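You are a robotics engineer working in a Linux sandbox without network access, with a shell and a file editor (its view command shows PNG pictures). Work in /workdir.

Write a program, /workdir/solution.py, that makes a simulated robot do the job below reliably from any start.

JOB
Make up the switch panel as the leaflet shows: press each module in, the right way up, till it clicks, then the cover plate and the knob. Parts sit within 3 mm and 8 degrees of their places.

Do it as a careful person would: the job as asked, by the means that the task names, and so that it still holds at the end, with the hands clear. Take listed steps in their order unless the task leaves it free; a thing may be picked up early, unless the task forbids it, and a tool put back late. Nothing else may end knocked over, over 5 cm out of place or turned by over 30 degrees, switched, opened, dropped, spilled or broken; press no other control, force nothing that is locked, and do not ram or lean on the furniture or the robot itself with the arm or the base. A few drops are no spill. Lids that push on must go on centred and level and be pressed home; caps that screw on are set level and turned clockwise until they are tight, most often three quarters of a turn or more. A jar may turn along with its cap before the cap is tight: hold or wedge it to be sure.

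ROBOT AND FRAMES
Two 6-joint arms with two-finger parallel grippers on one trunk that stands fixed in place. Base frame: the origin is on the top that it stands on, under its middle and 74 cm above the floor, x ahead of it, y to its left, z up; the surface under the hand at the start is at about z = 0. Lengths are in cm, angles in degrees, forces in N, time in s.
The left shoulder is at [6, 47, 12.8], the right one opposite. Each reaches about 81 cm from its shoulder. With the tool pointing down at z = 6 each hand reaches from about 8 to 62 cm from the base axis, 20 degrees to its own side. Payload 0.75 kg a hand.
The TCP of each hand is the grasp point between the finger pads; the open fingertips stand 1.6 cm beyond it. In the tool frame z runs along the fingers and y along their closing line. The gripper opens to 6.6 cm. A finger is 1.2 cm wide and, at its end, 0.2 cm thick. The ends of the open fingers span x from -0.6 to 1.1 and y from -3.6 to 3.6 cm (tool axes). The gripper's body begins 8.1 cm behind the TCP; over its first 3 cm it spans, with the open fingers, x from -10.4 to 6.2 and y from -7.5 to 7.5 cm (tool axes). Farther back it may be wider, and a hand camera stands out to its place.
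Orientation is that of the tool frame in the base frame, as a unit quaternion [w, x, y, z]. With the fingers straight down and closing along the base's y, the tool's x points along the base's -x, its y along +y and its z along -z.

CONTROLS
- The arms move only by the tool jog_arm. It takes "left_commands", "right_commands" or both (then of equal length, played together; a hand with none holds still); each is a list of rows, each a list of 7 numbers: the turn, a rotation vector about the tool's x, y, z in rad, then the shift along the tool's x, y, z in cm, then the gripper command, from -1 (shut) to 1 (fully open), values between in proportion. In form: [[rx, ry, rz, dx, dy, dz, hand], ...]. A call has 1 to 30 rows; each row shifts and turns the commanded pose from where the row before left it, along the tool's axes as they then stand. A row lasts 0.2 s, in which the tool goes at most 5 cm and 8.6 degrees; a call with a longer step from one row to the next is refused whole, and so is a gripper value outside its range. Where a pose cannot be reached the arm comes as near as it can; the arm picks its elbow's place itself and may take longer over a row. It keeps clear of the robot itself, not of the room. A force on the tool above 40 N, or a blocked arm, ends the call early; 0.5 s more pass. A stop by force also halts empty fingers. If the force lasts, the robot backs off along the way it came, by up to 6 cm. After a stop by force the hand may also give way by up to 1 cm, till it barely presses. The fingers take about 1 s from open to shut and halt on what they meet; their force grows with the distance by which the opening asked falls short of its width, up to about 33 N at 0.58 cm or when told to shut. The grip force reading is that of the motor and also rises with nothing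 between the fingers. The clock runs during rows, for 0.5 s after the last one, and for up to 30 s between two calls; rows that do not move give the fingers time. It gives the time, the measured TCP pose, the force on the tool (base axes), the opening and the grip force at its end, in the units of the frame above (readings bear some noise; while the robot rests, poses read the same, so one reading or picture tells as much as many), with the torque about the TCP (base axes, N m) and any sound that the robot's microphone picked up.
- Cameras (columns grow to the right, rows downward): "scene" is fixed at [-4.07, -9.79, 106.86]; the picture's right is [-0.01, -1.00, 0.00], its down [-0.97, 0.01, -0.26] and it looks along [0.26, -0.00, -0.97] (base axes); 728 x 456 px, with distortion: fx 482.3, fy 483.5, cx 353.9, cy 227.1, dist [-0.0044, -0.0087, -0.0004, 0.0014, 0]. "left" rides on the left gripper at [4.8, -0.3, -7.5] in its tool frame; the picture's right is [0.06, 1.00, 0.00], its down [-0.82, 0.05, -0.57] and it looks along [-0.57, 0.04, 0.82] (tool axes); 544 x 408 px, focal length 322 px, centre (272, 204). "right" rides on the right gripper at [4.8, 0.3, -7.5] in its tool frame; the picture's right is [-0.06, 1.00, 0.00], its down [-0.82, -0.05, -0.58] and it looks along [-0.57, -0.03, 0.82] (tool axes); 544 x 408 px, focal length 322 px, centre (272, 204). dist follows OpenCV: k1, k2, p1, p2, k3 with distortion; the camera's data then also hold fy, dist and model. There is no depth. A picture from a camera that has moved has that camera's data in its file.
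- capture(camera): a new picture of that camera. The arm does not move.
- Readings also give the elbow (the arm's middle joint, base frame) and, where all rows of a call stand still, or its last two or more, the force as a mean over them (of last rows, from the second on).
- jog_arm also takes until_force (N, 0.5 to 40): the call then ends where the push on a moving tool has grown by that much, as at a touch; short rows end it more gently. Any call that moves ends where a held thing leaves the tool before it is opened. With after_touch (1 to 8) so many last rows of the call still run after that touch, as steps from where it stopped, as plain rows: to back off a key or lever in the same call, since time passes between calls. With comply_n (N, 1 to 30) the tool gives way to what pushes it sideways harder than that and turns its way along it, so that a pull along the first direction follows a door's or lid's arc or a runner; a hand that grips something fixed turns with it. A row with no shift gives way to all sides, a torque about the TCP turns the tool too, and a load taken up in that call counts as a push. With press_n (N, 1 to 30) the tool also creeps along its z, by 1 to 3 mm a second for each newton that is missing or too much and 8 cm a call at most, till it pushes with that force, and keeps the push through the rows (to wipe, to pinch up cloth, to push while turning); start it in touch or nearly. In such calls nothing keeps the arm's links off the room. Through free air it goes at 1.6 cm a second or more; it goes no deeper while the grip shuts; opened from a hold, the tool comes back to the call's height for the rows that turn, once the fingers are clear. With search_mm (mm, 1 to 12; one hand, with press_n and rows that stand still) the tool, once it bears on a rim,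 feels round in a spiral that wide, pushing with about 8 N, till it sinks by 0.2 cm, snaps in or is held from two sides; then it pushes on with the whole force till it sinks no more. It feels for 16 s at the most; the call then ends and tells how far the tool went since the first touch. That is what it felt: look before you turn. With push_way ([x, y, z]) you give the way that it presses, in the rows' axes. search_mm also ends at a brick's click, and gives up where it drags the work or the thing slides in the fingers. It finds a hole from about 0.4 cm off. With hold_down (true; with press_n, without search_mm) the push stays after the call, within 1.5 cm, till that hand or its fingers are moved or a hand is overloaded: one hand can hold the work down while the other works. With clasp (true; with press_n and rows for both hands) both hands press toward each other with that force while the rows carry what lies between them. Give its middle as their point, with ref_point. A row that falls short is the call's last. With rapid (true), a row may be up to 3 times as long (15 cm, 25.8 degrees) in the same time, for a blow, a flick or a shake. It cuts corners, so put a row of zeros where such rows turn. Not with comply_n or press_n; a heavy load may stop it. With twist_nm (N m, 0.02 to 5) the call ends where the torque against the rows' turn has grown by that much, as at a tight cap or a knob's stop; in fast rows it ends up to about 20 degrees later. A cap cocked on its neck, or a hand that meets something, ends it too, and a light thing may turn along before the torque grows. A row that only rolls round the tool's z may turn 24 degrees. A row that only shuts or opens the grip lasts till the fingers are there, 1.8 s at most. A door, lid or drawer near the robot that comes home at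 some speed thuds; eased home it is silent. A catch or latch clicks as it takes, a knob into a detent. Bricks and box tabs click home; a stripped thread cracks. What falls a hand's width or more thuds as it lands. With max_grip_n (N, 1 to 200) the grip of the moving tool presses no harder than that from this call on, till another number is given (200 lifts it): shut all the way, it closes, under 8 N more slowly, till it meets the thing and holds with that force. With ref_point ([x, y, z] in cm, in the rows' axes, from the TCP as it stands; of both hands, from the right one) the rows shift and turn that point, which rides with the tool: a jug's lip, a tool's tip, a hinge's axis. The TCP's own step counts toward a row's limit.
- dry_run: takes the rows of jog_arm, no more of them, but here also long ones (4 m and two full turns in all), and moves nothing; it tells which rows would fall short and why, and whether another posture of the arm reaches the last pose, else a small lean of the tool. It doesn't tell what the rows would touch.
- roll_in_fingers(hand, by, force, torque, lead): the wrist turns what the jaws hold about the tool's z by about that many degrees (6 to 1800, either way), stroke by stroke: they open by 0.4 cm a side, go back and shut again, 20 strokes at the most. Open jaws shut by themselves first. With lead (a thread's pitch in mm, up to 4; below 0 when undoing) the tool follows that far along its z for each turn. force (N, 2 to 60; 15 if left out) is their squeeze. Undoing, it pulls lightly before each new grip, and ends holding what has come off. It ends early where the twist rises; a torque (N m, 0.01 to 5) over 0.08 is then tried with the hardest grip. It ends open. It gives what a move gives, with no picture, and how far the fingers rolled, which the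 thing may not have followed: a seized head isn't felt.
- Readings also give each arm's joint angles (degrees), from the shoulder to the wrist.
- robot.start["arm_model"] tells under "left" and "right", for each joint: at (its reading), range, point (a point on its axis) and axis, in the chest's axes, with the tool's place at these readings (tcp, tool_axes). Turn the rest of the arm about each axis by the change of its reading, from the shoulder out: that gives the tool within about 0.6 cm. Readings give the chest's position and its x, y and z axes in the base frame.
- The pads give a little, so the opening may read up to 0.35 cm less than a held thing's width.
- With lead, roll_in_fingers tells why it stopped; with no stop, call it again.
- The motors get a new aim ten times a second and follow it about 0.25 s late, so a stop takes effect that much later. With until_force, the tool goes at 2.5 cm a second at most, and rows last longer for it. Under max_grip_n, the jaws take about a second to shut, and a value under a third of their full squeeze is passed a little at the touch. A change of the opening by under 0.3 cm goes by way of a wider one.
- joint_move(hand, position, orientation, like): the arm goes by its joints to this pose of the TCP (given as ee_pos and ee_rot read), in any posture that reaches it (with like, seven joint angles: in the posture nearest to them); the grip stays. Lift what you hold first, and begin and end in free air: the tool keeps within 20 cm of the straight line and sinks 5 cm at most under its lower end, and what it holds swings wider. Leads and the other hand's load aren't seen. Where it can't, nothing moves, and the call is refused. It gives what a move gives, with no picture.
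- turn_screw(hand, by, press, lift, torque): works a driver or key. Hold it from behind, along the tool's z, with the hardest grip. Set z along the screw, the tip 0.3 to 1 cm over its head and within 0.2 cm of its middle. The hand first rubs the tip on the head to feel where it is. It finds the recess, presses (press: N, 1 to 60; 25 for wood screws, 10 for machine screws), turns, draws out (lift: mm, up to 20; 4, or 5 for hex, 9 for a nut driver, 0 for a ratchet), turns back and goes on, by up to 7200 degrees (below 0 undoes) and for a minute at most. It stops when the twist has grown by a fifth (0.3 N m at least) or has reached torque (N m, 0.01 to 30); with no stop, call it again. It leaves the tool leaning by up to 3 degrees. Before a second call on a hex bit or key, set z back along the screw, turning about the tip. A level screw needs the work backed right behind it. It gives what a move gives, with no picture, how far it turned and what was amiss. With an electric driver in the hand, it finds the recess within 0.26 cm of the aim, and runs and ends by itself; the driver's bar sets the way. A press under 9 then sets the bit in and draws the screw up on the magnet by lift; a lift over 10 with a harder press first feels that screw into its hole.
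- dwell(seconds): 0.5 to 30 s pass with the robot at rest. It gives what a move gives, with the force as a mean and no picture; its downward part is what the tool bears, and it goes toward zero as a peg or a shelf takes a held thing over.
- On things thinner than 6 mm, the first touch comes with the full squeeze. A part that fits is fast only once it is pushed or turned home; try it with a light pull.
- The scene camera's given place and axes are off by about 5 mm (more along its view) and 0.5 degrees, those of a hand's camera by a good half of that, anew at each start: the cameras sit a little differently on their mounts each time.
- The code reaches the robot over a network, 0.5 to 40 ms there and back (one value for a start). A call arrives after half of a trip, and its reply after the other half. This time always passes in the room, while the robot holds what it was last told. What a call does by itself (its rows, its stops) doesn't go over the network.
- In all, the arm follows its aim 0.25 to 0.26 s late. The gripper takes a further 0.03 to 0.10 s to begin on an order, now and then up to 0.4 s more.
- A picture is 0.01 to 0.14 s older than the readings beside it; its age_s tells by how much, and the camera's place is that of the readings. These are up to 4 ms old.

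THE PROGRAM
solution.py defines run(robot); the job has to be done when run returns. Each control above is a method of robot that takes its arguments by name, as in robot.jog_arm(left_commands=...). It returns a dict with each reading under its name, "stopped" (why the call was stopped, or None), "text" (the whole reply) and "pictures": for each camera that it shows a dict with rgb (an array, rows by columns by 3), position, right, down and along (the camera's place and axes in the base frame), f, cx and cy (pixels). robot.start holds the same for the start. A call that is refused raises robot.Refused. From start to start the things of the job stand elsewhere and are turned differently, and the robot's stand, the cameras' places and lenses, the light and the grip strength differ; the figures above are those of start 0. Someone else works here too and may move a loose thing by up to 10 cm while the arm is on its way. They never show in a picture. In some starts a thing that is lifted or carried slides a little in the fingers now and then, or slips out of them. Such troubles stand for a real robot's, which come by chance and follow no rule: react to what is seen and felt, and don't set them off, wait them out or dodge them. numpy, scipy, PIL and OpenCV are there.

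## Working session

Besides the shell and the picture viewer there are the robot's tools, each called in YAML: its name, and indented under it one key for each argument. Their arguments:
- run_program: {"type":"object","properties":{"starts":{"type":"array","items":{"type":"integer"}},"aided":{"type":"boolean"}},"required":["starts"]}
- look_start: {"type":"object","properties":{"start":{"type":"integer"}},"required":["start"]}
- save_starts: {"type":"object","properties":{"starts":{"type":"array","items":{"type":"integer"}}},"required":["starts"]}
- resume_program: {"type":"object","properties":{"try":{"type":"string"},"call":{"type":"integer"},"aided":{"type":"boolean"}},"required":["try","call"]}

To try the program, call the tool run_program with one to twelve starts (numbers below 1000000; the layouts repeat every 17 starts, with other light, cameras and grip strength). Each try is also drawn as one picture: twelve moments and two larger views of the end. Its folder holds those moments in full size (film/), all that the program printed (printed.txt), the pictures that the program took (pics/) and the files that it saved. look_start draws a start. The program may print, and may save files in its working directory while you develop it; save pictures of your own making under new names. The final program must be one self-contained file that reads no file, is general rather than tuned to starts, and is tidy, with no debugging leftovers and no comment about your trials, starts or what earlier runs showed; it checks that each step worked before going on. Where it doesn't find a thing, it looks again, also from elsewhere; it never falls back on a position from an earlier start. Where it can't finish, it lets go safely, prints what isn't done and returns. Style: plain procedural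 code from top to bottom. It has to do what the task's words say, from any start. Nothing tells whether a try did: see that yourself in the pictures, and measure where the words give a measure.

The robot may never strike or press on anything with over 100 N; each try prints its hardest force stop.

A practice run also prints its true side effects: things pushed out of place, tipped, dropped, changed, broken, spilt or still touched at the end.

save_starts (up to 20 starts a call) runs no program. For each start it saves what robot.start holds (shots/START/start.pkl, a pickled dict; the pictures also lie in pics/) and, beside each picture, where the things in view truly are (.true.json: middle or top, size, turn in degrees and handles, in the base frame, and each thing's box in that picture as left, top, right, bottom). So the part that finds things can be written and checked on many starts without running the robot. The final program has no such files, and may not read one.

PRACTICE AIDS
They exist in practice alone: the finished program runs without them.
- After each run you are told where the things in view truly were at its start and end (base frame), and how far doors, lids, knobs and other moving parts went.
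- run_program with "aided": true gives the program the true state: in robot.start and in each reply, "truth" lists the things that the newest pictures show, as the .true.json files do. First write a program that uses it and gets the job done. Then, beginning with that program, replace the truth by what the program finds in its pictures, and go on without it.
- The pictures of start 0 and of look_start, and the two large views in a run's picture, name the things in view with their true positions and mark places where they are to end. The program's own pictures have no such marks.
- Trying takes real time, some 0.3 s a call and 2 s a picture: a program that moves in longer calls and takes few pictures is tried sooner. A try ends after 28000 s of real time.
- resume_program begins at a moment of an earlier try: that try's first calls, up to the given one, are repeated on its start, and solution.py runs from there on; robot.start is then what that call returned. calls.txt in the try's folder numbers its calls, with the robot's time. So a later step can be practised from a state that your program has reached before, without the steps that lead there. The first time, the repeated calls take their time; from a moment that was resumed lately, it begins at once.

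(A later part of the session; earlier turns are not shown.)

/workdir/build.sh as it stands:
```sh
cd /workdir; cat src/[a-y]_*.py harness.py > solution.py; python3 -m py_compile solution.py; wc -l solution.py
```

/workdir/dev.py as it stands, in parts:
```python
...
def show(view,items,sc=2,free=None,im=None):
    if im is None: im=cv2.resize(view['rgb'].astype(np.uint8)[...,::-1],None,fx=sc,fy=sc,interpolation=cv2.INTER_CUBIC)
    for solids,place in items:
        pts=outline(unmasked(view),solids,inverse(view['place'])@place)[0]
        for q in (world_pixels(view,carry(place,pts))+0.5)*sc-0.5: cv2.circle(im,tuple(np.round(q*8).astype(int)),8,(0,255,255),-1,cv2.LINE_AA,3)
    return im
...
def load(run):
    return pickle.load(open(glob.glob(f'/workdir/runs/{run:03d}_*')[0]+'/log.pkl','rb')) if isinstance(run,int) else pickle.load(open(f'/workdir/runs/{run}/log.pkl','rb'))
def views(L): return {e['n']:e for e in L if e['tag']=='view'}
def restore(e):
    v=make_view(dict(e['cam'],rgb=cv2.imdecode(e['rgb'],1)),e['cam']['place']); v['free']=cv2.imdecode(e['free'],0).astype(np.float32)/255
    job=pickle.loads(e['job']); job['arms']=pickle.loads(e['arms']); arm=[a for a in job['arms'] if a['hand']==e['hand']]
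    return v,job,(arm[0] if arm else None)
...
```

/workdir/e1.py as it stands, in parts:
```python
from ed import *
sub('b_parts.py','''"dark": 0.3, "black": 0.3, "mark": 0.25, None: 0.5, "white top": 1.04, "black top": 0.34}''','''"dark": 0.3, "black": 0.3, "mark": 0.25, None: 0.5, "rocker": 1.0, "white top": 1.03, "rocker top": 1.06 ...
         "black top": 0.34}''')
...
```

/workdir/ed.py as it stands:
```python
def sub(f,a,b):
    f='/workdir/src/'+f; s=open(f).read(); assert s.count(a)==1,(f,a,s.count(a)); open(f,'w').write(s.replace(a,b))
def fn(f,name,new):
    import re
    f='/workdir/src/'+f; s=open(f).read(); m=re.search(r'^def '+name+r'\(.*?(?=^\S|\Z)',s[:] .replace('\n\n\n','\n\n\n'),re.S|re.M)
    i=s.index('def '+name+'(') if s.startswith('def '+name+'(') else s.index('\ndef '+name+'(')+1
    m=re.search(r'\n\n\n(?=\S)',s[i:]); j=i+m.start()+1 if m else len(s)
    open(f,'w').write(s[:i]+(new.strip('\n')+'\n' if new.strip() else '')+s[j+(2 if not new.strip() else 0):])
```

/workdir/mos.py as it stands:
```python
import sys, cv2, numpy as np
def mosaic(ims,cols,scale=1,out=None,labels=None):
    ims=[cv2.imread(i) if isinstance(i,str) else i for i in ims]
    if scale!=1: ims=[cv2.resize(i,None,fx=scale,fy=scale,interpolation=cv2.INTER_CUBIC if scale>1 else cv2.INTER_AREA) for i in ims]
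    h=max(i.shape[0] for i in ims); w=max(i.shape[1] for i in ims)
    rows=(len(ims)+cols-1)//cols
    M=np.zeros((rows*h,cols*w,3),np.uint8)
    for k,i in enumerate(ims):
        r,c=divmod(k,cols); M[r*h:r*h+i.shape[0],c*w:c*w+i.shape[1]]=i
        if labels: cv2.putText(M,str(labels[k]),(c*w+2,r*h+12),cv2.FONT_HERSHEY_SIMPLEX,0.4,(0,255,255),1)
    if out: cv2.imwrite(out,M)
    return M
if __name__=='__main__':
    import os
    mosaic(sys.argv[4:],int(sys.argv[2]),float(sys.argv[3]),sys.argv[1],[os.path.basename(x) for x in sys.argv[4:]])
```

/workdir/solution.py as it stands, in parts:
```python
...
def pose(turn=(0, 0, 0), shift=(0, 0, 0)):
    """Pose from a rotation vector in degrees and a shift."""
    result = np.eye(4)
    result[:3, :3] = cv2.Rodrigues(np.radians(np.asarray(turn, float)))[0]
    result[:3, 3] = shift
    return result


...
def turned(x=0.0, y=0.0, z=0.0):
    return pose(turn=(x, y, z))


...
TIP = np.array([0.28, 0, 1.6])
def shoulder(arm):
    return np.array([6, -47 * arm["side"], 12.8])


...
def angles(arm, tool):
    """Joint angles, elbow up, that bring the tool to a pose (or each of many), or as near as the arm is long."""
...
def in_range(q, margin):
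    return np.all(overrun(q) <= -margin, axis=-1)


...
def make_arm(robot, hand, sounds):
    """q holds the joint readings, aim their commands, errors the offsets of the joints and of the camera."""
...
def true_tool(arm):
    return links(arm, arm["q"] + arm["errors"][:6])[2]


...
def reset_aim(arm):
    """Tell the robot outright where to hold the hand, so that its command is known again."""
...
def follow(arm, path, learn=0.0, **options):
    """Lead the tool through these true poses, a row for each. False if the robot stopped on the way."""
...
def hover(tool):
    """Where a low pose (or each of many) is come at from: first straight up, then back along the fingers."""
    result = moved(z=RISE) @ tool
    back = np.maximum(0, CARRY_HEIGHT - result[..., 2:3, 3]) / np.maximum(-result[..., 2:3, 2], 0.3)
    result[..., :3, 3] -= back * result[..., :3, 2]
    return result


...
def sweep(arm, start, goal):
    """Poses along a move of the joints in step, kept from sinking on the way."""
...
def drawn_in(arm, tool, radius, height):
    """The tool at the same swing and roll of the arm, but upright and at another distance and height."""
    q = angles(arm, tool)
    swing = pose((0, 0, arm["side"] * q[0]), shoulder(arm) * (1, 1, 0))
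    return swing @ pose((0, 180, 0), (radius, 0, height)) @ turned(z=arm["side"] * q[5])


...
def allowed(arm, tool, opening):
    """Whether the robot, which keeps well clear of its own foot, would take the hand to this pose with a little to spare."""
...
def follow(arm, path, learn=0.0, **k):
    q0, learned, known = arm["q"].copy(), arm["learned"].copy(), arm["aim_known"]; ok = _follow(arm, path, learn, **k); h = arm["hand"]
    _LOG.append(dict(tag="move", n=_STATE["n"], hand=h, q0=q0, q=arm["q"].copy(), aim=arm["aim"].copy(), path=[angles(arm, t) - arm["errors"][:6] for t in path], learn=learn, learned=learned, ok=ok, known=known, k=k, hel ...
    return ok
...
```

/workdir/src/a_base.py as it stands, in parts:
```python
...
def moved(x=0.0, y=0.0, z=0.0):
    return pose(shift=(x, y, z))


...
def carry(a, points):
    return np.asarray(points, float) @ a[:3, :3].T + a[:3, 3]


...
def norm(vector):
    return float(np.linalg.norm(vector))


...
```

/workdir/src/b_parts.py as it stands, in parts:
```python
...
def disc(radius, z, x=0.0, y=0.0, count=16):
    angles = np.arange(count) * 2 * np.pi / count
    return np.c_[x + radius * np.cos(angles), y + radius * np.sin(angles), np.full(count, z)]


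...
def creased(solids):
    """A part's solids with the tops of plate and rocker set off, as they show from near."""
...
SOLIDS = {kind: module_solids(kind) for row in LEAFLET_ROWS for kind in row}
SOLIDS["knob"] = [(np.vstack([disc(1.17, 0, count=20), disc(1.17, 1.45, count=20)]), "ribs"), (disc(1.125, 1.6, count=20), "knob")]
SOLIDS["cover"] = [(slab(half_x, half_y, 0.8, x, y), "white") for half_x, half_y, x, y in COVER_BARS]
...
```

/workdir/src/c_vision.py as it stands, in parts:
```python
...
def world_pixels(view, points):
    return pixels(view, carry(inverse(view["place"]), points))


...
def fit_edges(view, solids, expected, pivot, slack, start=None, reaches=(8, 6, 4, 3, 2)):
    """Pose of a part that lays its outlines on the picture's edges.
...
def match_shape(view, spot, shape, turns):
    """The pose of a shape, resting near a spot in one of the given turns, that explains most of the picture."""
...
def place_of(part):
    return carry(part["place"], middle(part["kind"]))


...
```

```bash
cd /workdir && cat > t59.py <<'EOF'
exec(open("dev.py").read())
V=views(load(sys.argv[1])); c=np.array([float(sys.argv[2]),float(sys.argv[3])]); old=None; prev=None
for n in sorted(V):
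    if not V[n]['job']: continue
    job=pickle.loads(V[n]['job']); s=[(p['kind'],place_of(p).round(1).tolist(),'t%.0f'%np.degrees(np.arccos(min(1,p['place'][2,2]))),'b%.3f'%p['blur'],'sh%.2f'%p.get('share',0),'m%.2f'%p.get('match',0),'shown%.2f'%p.get('shown',0)) for p in job['parts'] if norm(place_of(p)[:2]-c)<4]
    if s!=old: print('after',prev,s)
    old=s; prev=n
EOF
python3 t59.py 021_start11 33.7 20.3; python3 t59.py 021_start15 9.6 35.8; awk '$1>=632 && $1<=662' runs/021_start15/trace.txt | cut -c1-150
```

```text
after None []
after 40 [('socket', [34.3, 20.4, 1.7], 't0', 'b0.229', 'sh0.93', 'm0.89', 'shown0.99')]
after 203 [('socket', [34.4, 20.4, 1.7], 't0', 'b0.264', 'sh0.95', 'm0.78', 'shown0.61')]
after 237 [('blank', [34.0, 21.0, 1.5], 't0', 'b0.068', 'sh0.64', 'm0.81', 'shown0.99')]
after None []
after 40 [('knob', [10.1, 35.9, 0.8], 't0', 'b0.697', 'sh0.89', 'm0.74', 'shown0.96')]
after 148 [('knob', [10.0, 35.9, 0.8], 't0', 'b0.697', 'sh0.85', 'm0.75', 'shown0.96')]
after 643 [('knob', [10.4, 35.8, 0.6], 't0', 'b0.070', 'sh0.96', 'm0.77', 'shown1.00')]
after 664 [('knob', [10.5, 35.8, 0.6], 't0', 'b0.075', 'sh0.89', 'm0.75', 'shown1.00')]
after 1284 [('knob', [10.5, 35.8, 0.6], 't0', 'b0.076', 'sh0.87', 'm0.76', 'shown1.00')]
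 632 1028.4 panel 0.97 [-0.21 -0.03 -0.15  0.04 -0.    0.09]
 632 1028.4 lies 0.94 [ 0.19 -0.2  -0.02 -0.12 -0.04 -0.14]
 632 1028.4 STEP knob
 633 1028.4 dry left hand would fall short: row 4 (row 4: the arm would meet the robot's body; short by 2.4 cm and 0.0 degrees; no clear posture reach
 634 1028.4 dry left hand would fall short: row 5 (row 5: the arm would meet the robot's body; short by 2.5 cm and 0.0 degrees; no clear posture reach
 635 1028.4 dry every row is in reach
 636 1028.4 dry every row is in reach
 637 1028.4 dry left hand would fall short: row 4 (row 4: the arm would meet the robot's body; short by 2.4 cm and 0.0 degrees; no clear posture reach
 638 1028.4 dry left hand would fall short: row 5 (row 5: the arm would meet the robot's body; short by 2.5 cm and 0.0 degrees; no clear posture reach
 639 1028.4 dry every row is in reach
 640 1028.4 dry every row is in reach
 640 1028.4 plan knob 11.59 left [10.04 35.86] 2.36 [ 23.51  23.51 -87.75  -0.    -0.79   1.61] [31.48 -1.94  6.8 ] 0
 643 1038.9 track knob 0.96 [-0.   -0.01  4.   -0.    0.01 -0.04]
 644 1038.9 dry every row is in reach
 645 1038.9 dry left hand would fall short: row 3 (row 3: the arm would meet the robot's body; short by 4.1 cm and 0.0 degrees; no clear posture reach
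 646 1038.9 dry left hand would fall short: row 2 (row 2: the arm would meet the robot's body; short by 3.8 cm and 0.0 degrees; no clear posture reach
 647 1038.9 dry left hand would fall short: row 3 (row 3: the arm would meet the robot's body; short by 7.5 cm and 0.0 degrees; no clear posture reach
 648 1038.9 dry left hand would fall short: row 8 (row 8: the arm would meet the robot's body; short by 8.4 cm and 0.0 degrees; no clear posture reach
 649 1038.9 dry left hand would fall short: row 3 (row 3: the arm would meet the robot's body; short by 4.1 cm and 0.0 degrees; no clear posture reach
 650 1038.9 dry left hand would fall short: row 2 (row 2: the arm would meet the robot's body; short by 3.8 cm and 0.0 degrees; no clear posture reach
 651 1038.9 dry left hand would fall short: row 3 (row 3: the arm would meet the robot's body; short by 7.5 cm and 0.0 degrees; no clear posture reach
 652 1038.9 dry left hand would fall short: row 8 (row 8: the arm would meet the robot's body; short by 8.4 cm and 0.0 degrees; no clear posture reach
 652 1038.9 LOOK FURTHER knob 0
 654 1043.9 parts [('knob', 10.0, 36.0)]
 655 1043.9 dry left hand would fall short: row 4 (row 4: the arm would meet the robot's body; short by 4.2 cm and 0.0 degrees; no clear posture reach
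 656 1043.9 dry left hand would fall short: row 5 (row 5: the arm would meet the robot's body; short by 4.9 cm and 0.0 degrees; no clear posture reach
 657 1043.9 dry left hand would fall short: row 7 (row 7: the arm would meet the robot's body; short by 8.4 cm and 0.0 degrees; no clear posture reach
 658 1043.9 dry left hand would fall short: row 5 (row 5: the arm would meet the robot's body; short by 7.7 cm and 0.0 degrees; no clear posture reach
 659 1043.9 dry left hand would fall short: row 4 (row 4: the arm would meet the robot's body; short by 4.2 cm and 0.0 degrees; no clear posture reach
 660 1043.9 dry left hand would fall short: row 5 (row 5: the arm would meet the robot's body; short by 4.9 cm and 0.0 degrees; no clear posture reach
 661 1043.9 dry left hand would fall short: row 7 (row 7: the arm would meet the robot's body; short by 8.4 cm and 0.0 degrees; no clear posture reach
 662 1043.9 dry left hand would fall short: row 5 (row 5: the arm would meet the robot's body; short by 7.7 cm and 0.0 degrees; no clear posture reach
 662 1043.9 LOOK FURTHER knob [10.44 35.84  0.6 ]
```

```bash
cd /workdir && cat > t60.py <<'EOF'
exec(open("dev.py").read())
import re
ims=[]
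def trace(*a): pass
for run in sys.argv[1:]:
    V=views(load(run)); ns=[int(l.split()[0]) for l in open(f'runs/{run}/trace.txt') if ' track knob' in l]
    for n in ns:
        v,job,arm=restore(V[n]); t=[t for t in V[n]['truth'] if 'knob' in t['name']]
        if not t: continue
        c=np.array(t[0]['centre']); p=match_shape(v,c*(1,1,0),'knob',[np.eye(4)])
        out=[]
        for r in (1.17,):
            s=creased(SOLIDS['knob']); f=fit_edges(v,s,p['place'],moved(*place_of(p)),(0.3,0.3,0.01,1,1,3),reaches=(8,5,3,2,2)); out.append((round(f['share'],2),f['place'][:3,3]))
        print(run,n,'d %.0f'%norm(c-v['place'][:3,3]),c,out)
        sc=8; cc=world_pixels(v,carry(f['place'],(0,0,0.8)))*sc; x,y=int(cc[0]),int(cc[1]); im=show(v,[(s,f['place'])],sc)
        ims.append(cv2.copyMakeBorder(im,400,400,400,400,0)[y+400-250:y+400+250,x+400-250:x+400+250].copy())
mosaic(ims,4,0.7,'v/a.png')
EOF
python3 t60.py 021_start15 021_start8 021_start13 021_start14 020_start5 020_start12
```

```text
021_start15 643 d 23 [ 9.6 35.8  0.8] [(0.94, array([10.44, 35.85, -0.26]))]
021_start8 915 d 21 [ 8.8 17.4  0.8] [(0.94, array([ 9.42, 17.11, -0.6 ]))]
021_start8 917 d 13 [ 8.8 17.4  0.8] [(0.79, array([ 9.41, 17.14, -0.29]))]
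021_start8 934 d 21 [ 9.4 12.5  0.8] [(0.9, array([10.12, 12.73, -0.38]))]
021_start8 936 d 12 [ 9.4 12.5  0.8] [(0.83, array([10.13, 12.66, -0.2 ]))]
021_start13 566 d 22 [-0.2 27.6  0.8] [(0.78, array([-0.28, 27.73, -0.51]))]
021_start13 599 d 22 [-0.2 27.6  0.8] [(0.77, array([-0.12, 27.66, -0.74]))]
021_start13 602 d 13 [-0.2 27.6  0.8] [(0.72, array([-0.03, 27.71, -0.44]))]
021_start13 619 d 21 [  4.  -12.    0.8] [(0.88, array([  4.24, -11.98,  -0.39]))]
021_start13 621 d 13 [  4.  -12.    0.8] [(0.79, array([  4.21, -11.97,  -0.13]))]
021_start14 515 d 21 [19.7 34.7  0.8] [(0.86, array([19.6 , 34.66, -0.27]))]
021_start14 518 d 12 [19.7 34.7  0.8] [(0.7, array([19.59, 34.69, -0.16]))]
020_start5 620 d 21 [11.  18.4  0.8] [(0.92, array([10.73, 18.35, -0.36]))]
020_start5 622 d 13 [11.  18.4  0.8] [(0.8, array([10.72, 18.36, -0.16]))]
020_start5 637 d 21 [12.2  0.1  0.8] [(0.92, array([12.01,  0.14, -0.41]))]
020_start5 639 d 13 [12.2  0.1  0.8] [(0.81, array([11.98,  0.16, -0.23]))]
020_start12 861 d 21 [29.6 39.9  0.8] [(0.93, array([29.13, 39.82, -0.57]))]
020_start12 863 d 13 [29.6 39.9  0.8] [(0.81, array([29.12, 39.76, -0.36]))]
```

View /workdir/v/a.png

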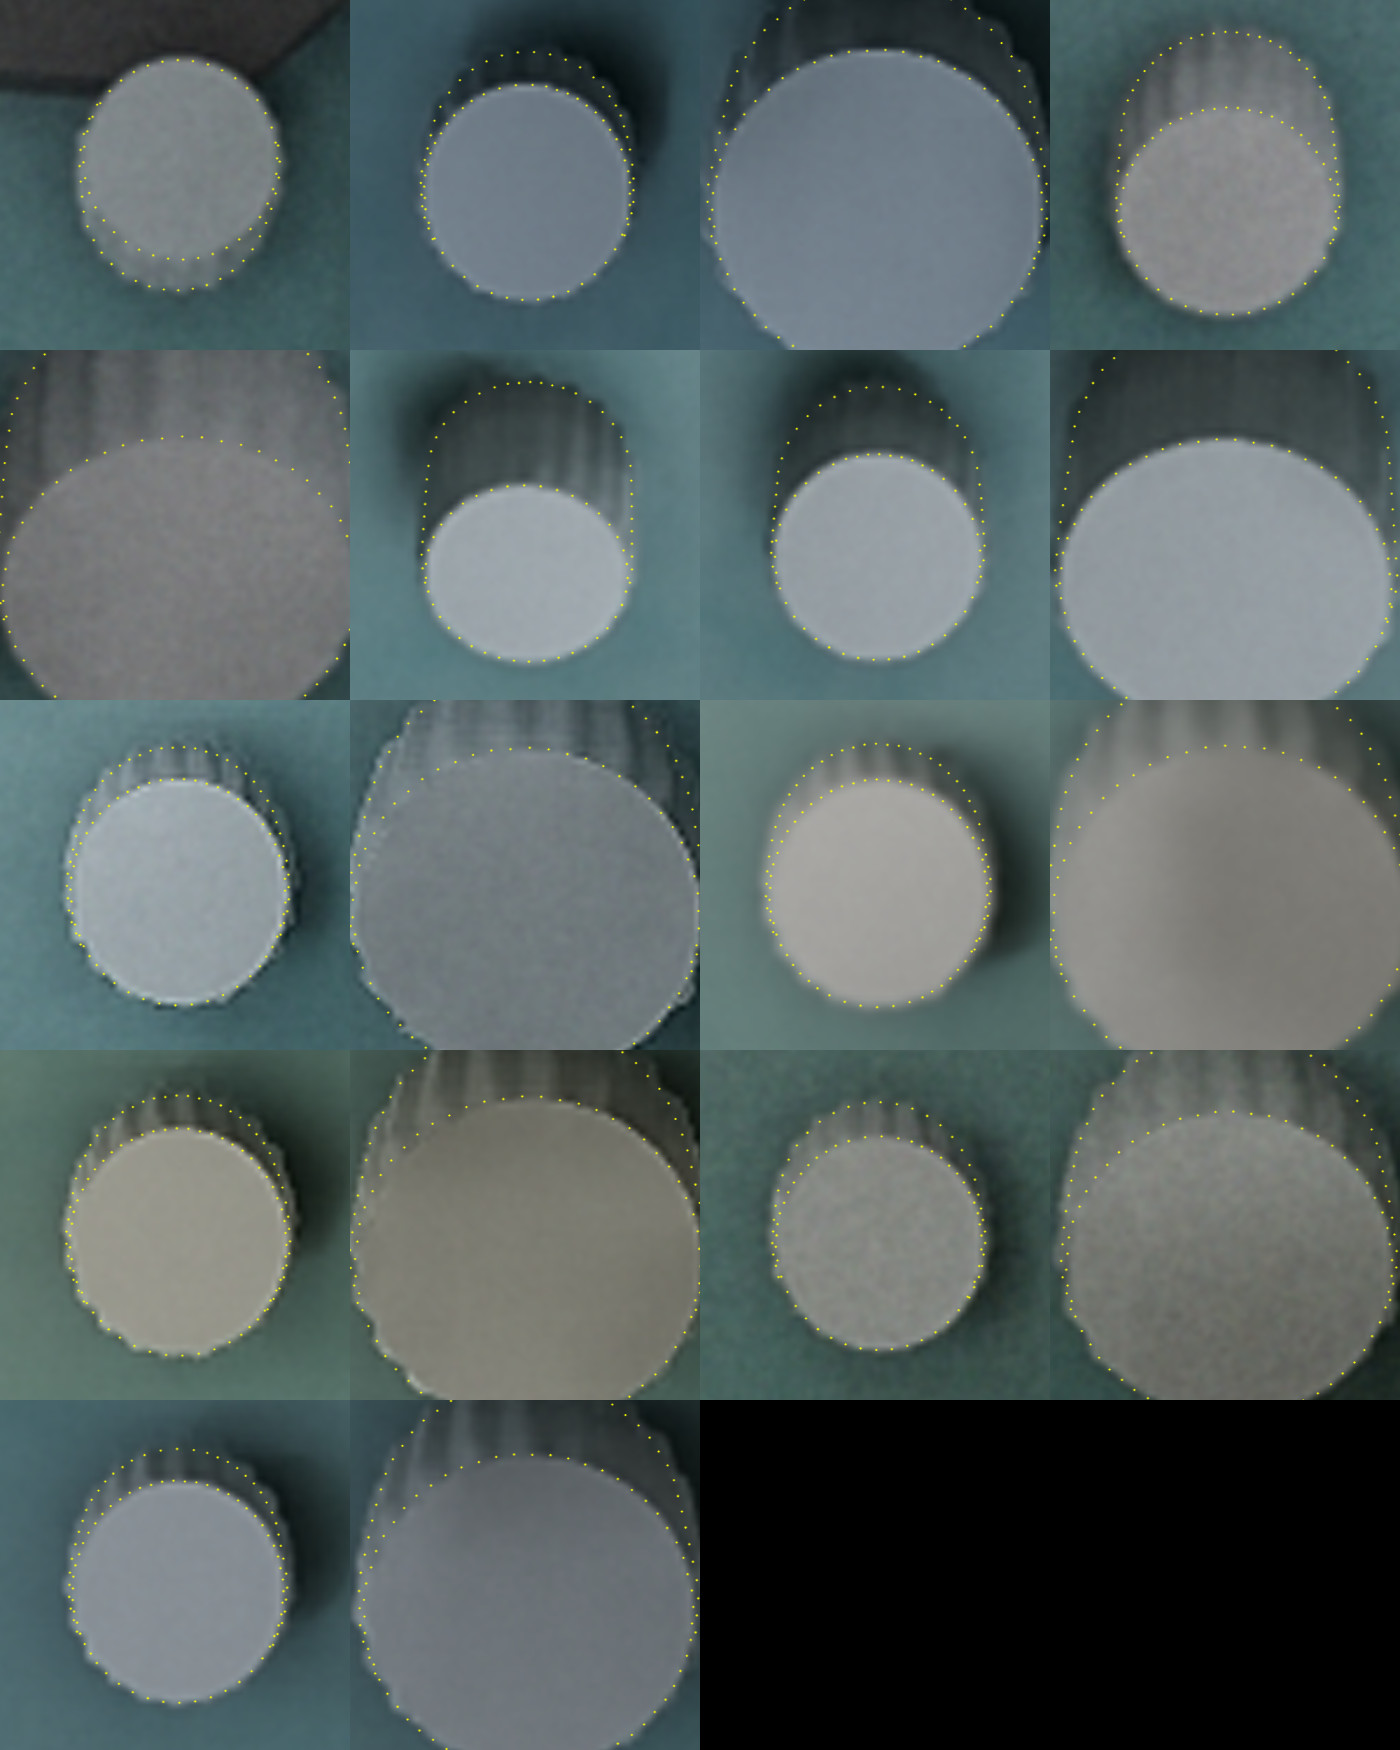

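```bash
cd /workdir && python3 - <<'EOF'
from ed import *
sub('b_parts.py','''SOLIDS["knob"] = [(np.vstack([disc(1.17, 0, count=20), disc(1.17, 1.45, count=20)]), "ribs"), (disc(1.125, 1.6, count=20), "knob")]''','''SOLIDS["knob"] = [(np.vstack([disc(1.148, z, count=20) for z in (0, 1.45)]), "ribs"), (disc(1.103, 1.6, count=20), "knob")]''')
EOF
bash build.sh; cat >> solution.py <<'EOF'

def _run(robot):
    sounds=[]; arm=make_arm(robot,'left',sounds); reset_aim(arm)
    b=np.radians(-72); out=np.array([np.cos(b),np.sin(b),0])
    near=drawn_in(arm,true_tool(arm),25,20); goal=pose((0,0,-72),shoulder(arm)*(1,1,0))@pose((0,180,0),(22,0,16))
    follow(arm,sweep(arm,true_tool(arm),near)+sweep(arm,near,goal))
    for z,opening in ((0.3,3.46),(0.9,3.46),(0.3,2.9),(1.5,0)):
      for yaw in (0,45,90,135,180):
        res=[]
        for lean in (-40,-25,-10,0,10,25,40):
            def tool(r):
                t=turned(z=-72+yaw)@turned(y=180+lean); t[:3,3]=shoulder(arm)*(1,1,0)+out*r+(0,0,z)-t[:3,:3]@TIP; return t
            def ok(r):
                t=tool(r); return bool(in_range(angles(arm,t),2) and in_range(angles(arm,hover(t)),2)) and allowed(arm,t,opening)
            lo,hi=9.5,15.9
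            if not ok(hi): res.append(' -- '); continue
            for _ in range(4):
                m=(lo+hi)/2
                if ok(m): hi=m
                else: lo=m
            res.append('%4.1f'%hi)
        print(z,opening,'yaw',yaw,*res)
EOF
```

```text
1868 solution.py
```

run_program:
  starts: [15]
  aided: true

```text
start 15: the program ran to its end; ended at 11 s after 183 calls; force stops 0; side effects: none; picture: runs/022_start15/film.png
truly, at the start (base frame, cm): plain rocker module middle [12.2, 21.7, 1.7], turned -60.0 degrees; plain rocker module middle [9.8, -20.3, 1.7], turned -20.0 degrees; plain rocker module middle [27.7, 43.3, 1.7], turned 76.0 degrees; plain rocker module middle [28.3, 35.8, 1.7], turned -106.0 degrees; red-lit rocker module middle [23.7, -10.5, 1.8], turned -38.0 degrees; blank module middle [23.8, 29.6, 1.5], turned -66.0 degrees; fan regulator module middle [40.5, 23.3, 2.1], turned -27.0 degrees; black charger module middle [31.6, 31.0, 1.5], turned -89.0 degrees; amber lamp module middle [20.7, -19.9, 1.7], turned 159.0 degrees; red-lit rocker module middle [24.8, 24.1, 1.8], turned 59.0 degrees; socket module middle [32.9, 23.6, 1.5], turned -128.0 degrees; red-lit rocker module middle [18.6, -38.4, 1.8], turned 119.0 degrees; socket module middle [47.1, 32.9, 1.5], turned 130.0 degrees; grey regulator knob middle [9.6, 35.8, 0.8], turned 5.0 degrees; white cover plate middle [35.8, -27.6, 2.0], turned -87.0 degrees; beech plate rest middle [35.8, -27.6, 0.8], turned -87.0 degrees
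truly, at the end (base frame, cm): plain rocker module middle [12.2, 21.7, 1.7], turned -60.0 degrees; plain rocker module middle [9.8, -20.3, 1.7], turned -20.0 degrees; plain rocker module middle [27.7, 43.3, 1.7], turned 76.0 degrees; plain rocker module middle [28.3, 35.8, 1.7], turned -106.0 degrees; red-lit rocker module middle [23.7, -10.5, 1.8], turned -38.0 degrees; blank module middle [23.8, 29.6, 1.5], turned -66.0 degrees; fan regulator module middle [40.5, 23.3, 2.1], turned -27.0 degrees; black charger module middle [31.6, 31.0, 1.5], turned -89.0 degrees; amber lamp module middle [20.7, -19.9, 1.7], turned 159.0 degrees; red-lit rocker module middle [24.8, 24.1, 1.8], turned 59.0 degrees; socket module middle [32.9, 23.6, 1.5], turned -128.0 degrees; red-lit rocker module middle [18.6, -38.4, 1.8], turned 119.0 degrees; socket module middle [47.1, 32.9, 1.5], turned 130.0 degrees; grey regulator knob middle [9.6, 35.8, 0.8], turned 5.0 degrees; white cover plate middle [35.8, -27.6, 2.0], turned -87.0 degrees; beech plate rest middle [35.8, -27.6, 0.8], turned -87.0 degrees
0.3 3.46 yaw 0  --   --   --  14.7 11.9 10.7 10.3
0.3 3.46 yaw 45  --   --   --   --   --  14.7 13.5
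0.3 3.46 yaw 90  --   --   --   --   --   --   -- 
0.3 3.46 yaw 135  --  14.7  --   --   --   --   -- 
0.3 3.46 yaw 180  --   --   --   --   --   --   -- 
0.9 3.46 yaw 0  --   --   --  14.3 11.9 10.7 10.7
0.9 3.46 yaw 45  --   --   --   --   --  14.7 13.5
0.9 3.46 yaw 90  --   --   --   --   --   --   -- 
0.9 3.46 yaw 135  --  14.7  --   --   --   --   -- 
0.9 3.46 yaw 180  --   --   --   --   --   --   -- 
0.3 2.9 yaw 0  --   --   --  14.7 11.9 10.7 10.3
0.3 2.9 yaw 45  --   --   --   --   --  14.7 13.5
0.3 2.9 yaw 90  --   --   --   --   --   --   -- 
0.3 2.9 yaw 135  --  14.7  --   --   --   --   -- 
0.3 2.9 yaw 180  --   --   --   --   --   --   -- 
1.5 0 yaw 0  --   --   --  13.9 11.9 11.1 10.7
1.5 0 yaw 45  --   --   --   --  15.9 14.7 13.5
1.5 0 yaw 90  --   --   --   --   --   --   -- 
1.5 0 yaw 135  --  14.7 15.9  --   --   --   -- 
1.5 0 yaw 180  --   --   --   --   --   --   -- 
wall 24 cpu 1 sim 5 calls 183
```

```bash
cd /workdir && wc -l src/*.py && cat src/a_base.py src/b_parts.py
```

```text
   65 src/a_base.py
   98 src/b_parts.py
  455 src/c_vision.py
  215 src/d_arm.py
  158 src/e_room.py
  233 src/f_look.py
  165 src/g_plan.py
  437 src/h_job.py
 1826 total
"""Make up the switch panel: press in the thirteen modules, then the cover plate and the knob.

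Lengths are in cm and angles in degrees. A pose is a 4 x 4 matrix. The frame of a part has its origin
under the part's middle, y toward the top of the leaflet and z out of its face.
"""
import itertools
import re

import cv2
import numpy as np
from scipy.optimize import least_squares
from scipy.spatial import ConvexHull
from scipy.spatial.transform import Rotation

# ---------------------------------------------------------------- poses


def pose(turn=(0, 0, 0), shift=(0, 0, 0)):
    """Pose from a rotation vector in degrees and a shift."""
    result = np.eye(4)
    result[:3, :3] = cv2.Rodrigues(np.radians(np.asarray(turn, float)))[0]
    result[:3, 3] = shift
    return result


def moved(x=0.0, y=0.0, z=0.0):
    return pose(shift=(x, y, z))


def turned(x=0.0, y=0.0, z=0.0):
    return pose(turn=(x, y, z))


def inverse(a):
    result = np.eye(4)
    result[:3, :3] = a[:3, :3].T
    result[:3, 3] = -a[:3, :3].T @ a[:3, 3]
    return result


def carry(a, points):
    return np.asarray(points, float) @ a[:3, :3].T + a[:3, 3]


def six(a):
    """Rotation vector in degrees and shift of a pose."""
    return np.r_[Rotation.from_matrix(a[:3, :3]).as_rotvec(degrees=True), a[:3, 3]]


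def gap(a, b):
    """Turn and shift from b to a along the outer axes."""
    return np.r_[six(a @ inverse(b))[:3], a[:3, 3] - b[:3, 3]]


def heading(a):
    return np.degrees(np.arctan2(a[1, 0], a[0, 0]))


def norm(vector):
    return float(np.linalg.norm(vector))


def without(items, item):
    return [other for other in items if other is not item]


# ---------------------------------------------------------------- the parts, as lists of convex solids

PITCH = 2.25
ROW_Y = 3.65
FRAME_TOP = 5.15
FRAME_HALF = (10.08, 7.475)
BODY_HEIGHT = 2.2
FACE_HEIGHT = 3.05
LEAFLET_ROWS = (("plain", "plain", "plain", "plain", "red", "blank", "regulator"),
                ("charger", "amber", "red", "socket", "red", "socket"))
COVER_BARS = ((10.37, 1.32, 0, 0), (10.37, 0.895, 0, 6.875), (10.37, 0.895, 0, -6.875), (0.645, 7.77, 9.725, 0),
              (0.645, 7.77, -9.725, 0))
WIDE = ("socket", "regulator")
SHADE = {"white": 1.0, "grey": 0.7, "knob": 0.55, "ribs": 0.48, "rim": 0.75, "amber": 0.6, "red": 0.4, "slot": 0.4,
         "dark": 0.3, "black": 0.3, "mark": 0.25, None: 0.5, "rocker": 1.0, "white top": 1.03, "rocker top": 1.06,
         "black top": 0.34}
TINT = {"white": (1, 1, 1), "rocker": (1, 1, 1), "knob": (0.72, 0.72, 0.72), "rim": (0.9, 0.9, 0.9), "amber": (0.95, 0.62, 0.22),
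        "red": (0.8, 0.25, 0.27), "black": (0.36, 0.36, 0.36), "mark": (0.28, 0.28, 0.28)}


def slab(half_x, half_y, z, x=0.0, y=0.0, slope=0.0):
    corners = np.array([(-1, -1), (1, -1), (1, 1), (-1, 1)]) * (half_x, half_y) + (x, y)
    return np.c_[corners, z + slope * corners[:, 1]]


def disc(radius, z, x=0.0, y=0.0, count=16):
    angles = np.arange(count) * 2 * np.pi / count
    return np.c_[x + radius * np.cos(angles), y + radius * np.sin(angles), np.full(count, z)]


def half_width(kind):
    return PITCH * (1 if kind in WIDE else 0.5)


def module_solids(kind):
    half, top = half_width(kind), FACE_HEIGHT
    body = np.vstack([slab(half - 0.325, 1.6, 0), slab(half - 0.125, 1.8, 0.25), slab(half - 0.125, 1.8, BODY_HEIGHT)])
    plate = np.vstack([slab(half - 0.09, 2.18, BODY_HEIGHT), slab(half - 0.025, 2.245, BODY_HEIGHT + 0.07),
                       slab(half - 0.025, 2.245, top - 0.07), slab(half - 0.09, 2.18, top)])
    solids = [(body, "dark"), (plate, "black" if kind == "charger" else "white")]
    if kind in ("plain", "red"):
        solids.append((np.vstack([slab(0.89, 1.93, top), slab(0.88, 1.93, top + 0.245, slope=0.081)]), "rocker"))
    if kind == "plain":
        solids.append((slab(0.52, 0.135, top + 0.26, y=-1.52, slope=0.081), "mark"))
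    if kind == "red":
        solids.append((np.vstack([slab(0.595, 0.39, top + z, y=-1.305) for z in (0.15, 0.495)]), "red"))
    if kind == "amber":
        solids.append((np.vstack([slab(0.69, 1.27, top), slab(0.64, 1.22, top + 0.4)]), "amber"))
    if kind == "charger":
        for y, half_x, half_y in ((0.97, 0.73, 0.3), (-0.55, 0.48, 0.19)):
            solids += [(slab(half_x, half_y, top, y=y), "rim"), (slab(half_x - 0.12, half_y - 0.11, top, y=y), "mark")]
    if kind == "socket":
        for x, y, radius in ((0, 1.25, 0.42), (-1.07, -0.62, 0.3), (1.07, -0.62, 0.3), (-0.89, -1.37, 0.24),
                             (0.89, -1.37, 0.24)):
            solids.append((disc(radius, top, x, y), "mark"))
    if kind == "regulator":
        for step, angle in enumerate(np.radians([200, 145, 90, 35, -20])):
            solids.append((disc(0.07 + 0.033 * step, top, 1.8 * np.cos(angle), 1.8 * np.sin(angle), 8), "mark"))
        solids.append((np.vstack([disc(0.3, top), disc(0.3, top + 1.1)]), "knob"))
    return solids


def creased(solids):
    """A part's solids with the tops of plate and rocker set off, as they show from near."""
    result = []
    for points, paint in solids:
        result.append((points, paint))
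        if paint in ("white", "black", "rocker"):
            result.append((points[-4:] * (1.01, 1.01, 1), paint + " top"))
    return result


def leaflet_slots():
    """Kind and place on the frame's top of each module, in the leaflet's order."""
    slots = []
    for row, y in zip(LEAFLET_ROWS, (ROW_Y, -ROW_Y)):
        x = -4 * PITCH
        for kind in row:
            slots.append({"kind": kind, "x": x + half_width(kind), "y": y})
            x += 2 * half_width(kind)
    return slots


def seat(slot):
    """Pose on the frame of a module that is home in its slot."""
    return moved(slot["x"], slot["y"], -BODY_HEIGHT)


SOLIDS = {kind: module_solids(kind) for row in LEAFLET_ROWS for kind in row}
SOLIDS["knob"] = [(np.vstack([disc(1.148, z, count=20) for z in (0, 1.45)]), "ribs"), (disc(1.103, 1.6, count=20), "knob")]
SOLIDS["cover"] = [(slab(half_x, half_y, 0.8, x, y), "white") for half_x, half_y, x, y in COVER_BARS]
SOLIDS["frame"] = [(slab(*FRAME_HALF, 0), "grey")] + [
    (slab(half_width(slot["kind"]) - 0.063, 1.868, 0, slot["x"], slot["y"]), "slot") for slot in leaflet_slots()]

BODIES = {kind: [np.vstack([points for points, _ in solids])] for kind, solids in SOLIDS.items()}
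BODIES["cover"] = [np.vstack([top, top * (1, 1, 0)]) for top, _ in SOLIDS["cover"]]
FACES = {kind: solids[1:] if solids[0][1] == "dark" else solids for kind, solids in SOLIDS.items()}
```

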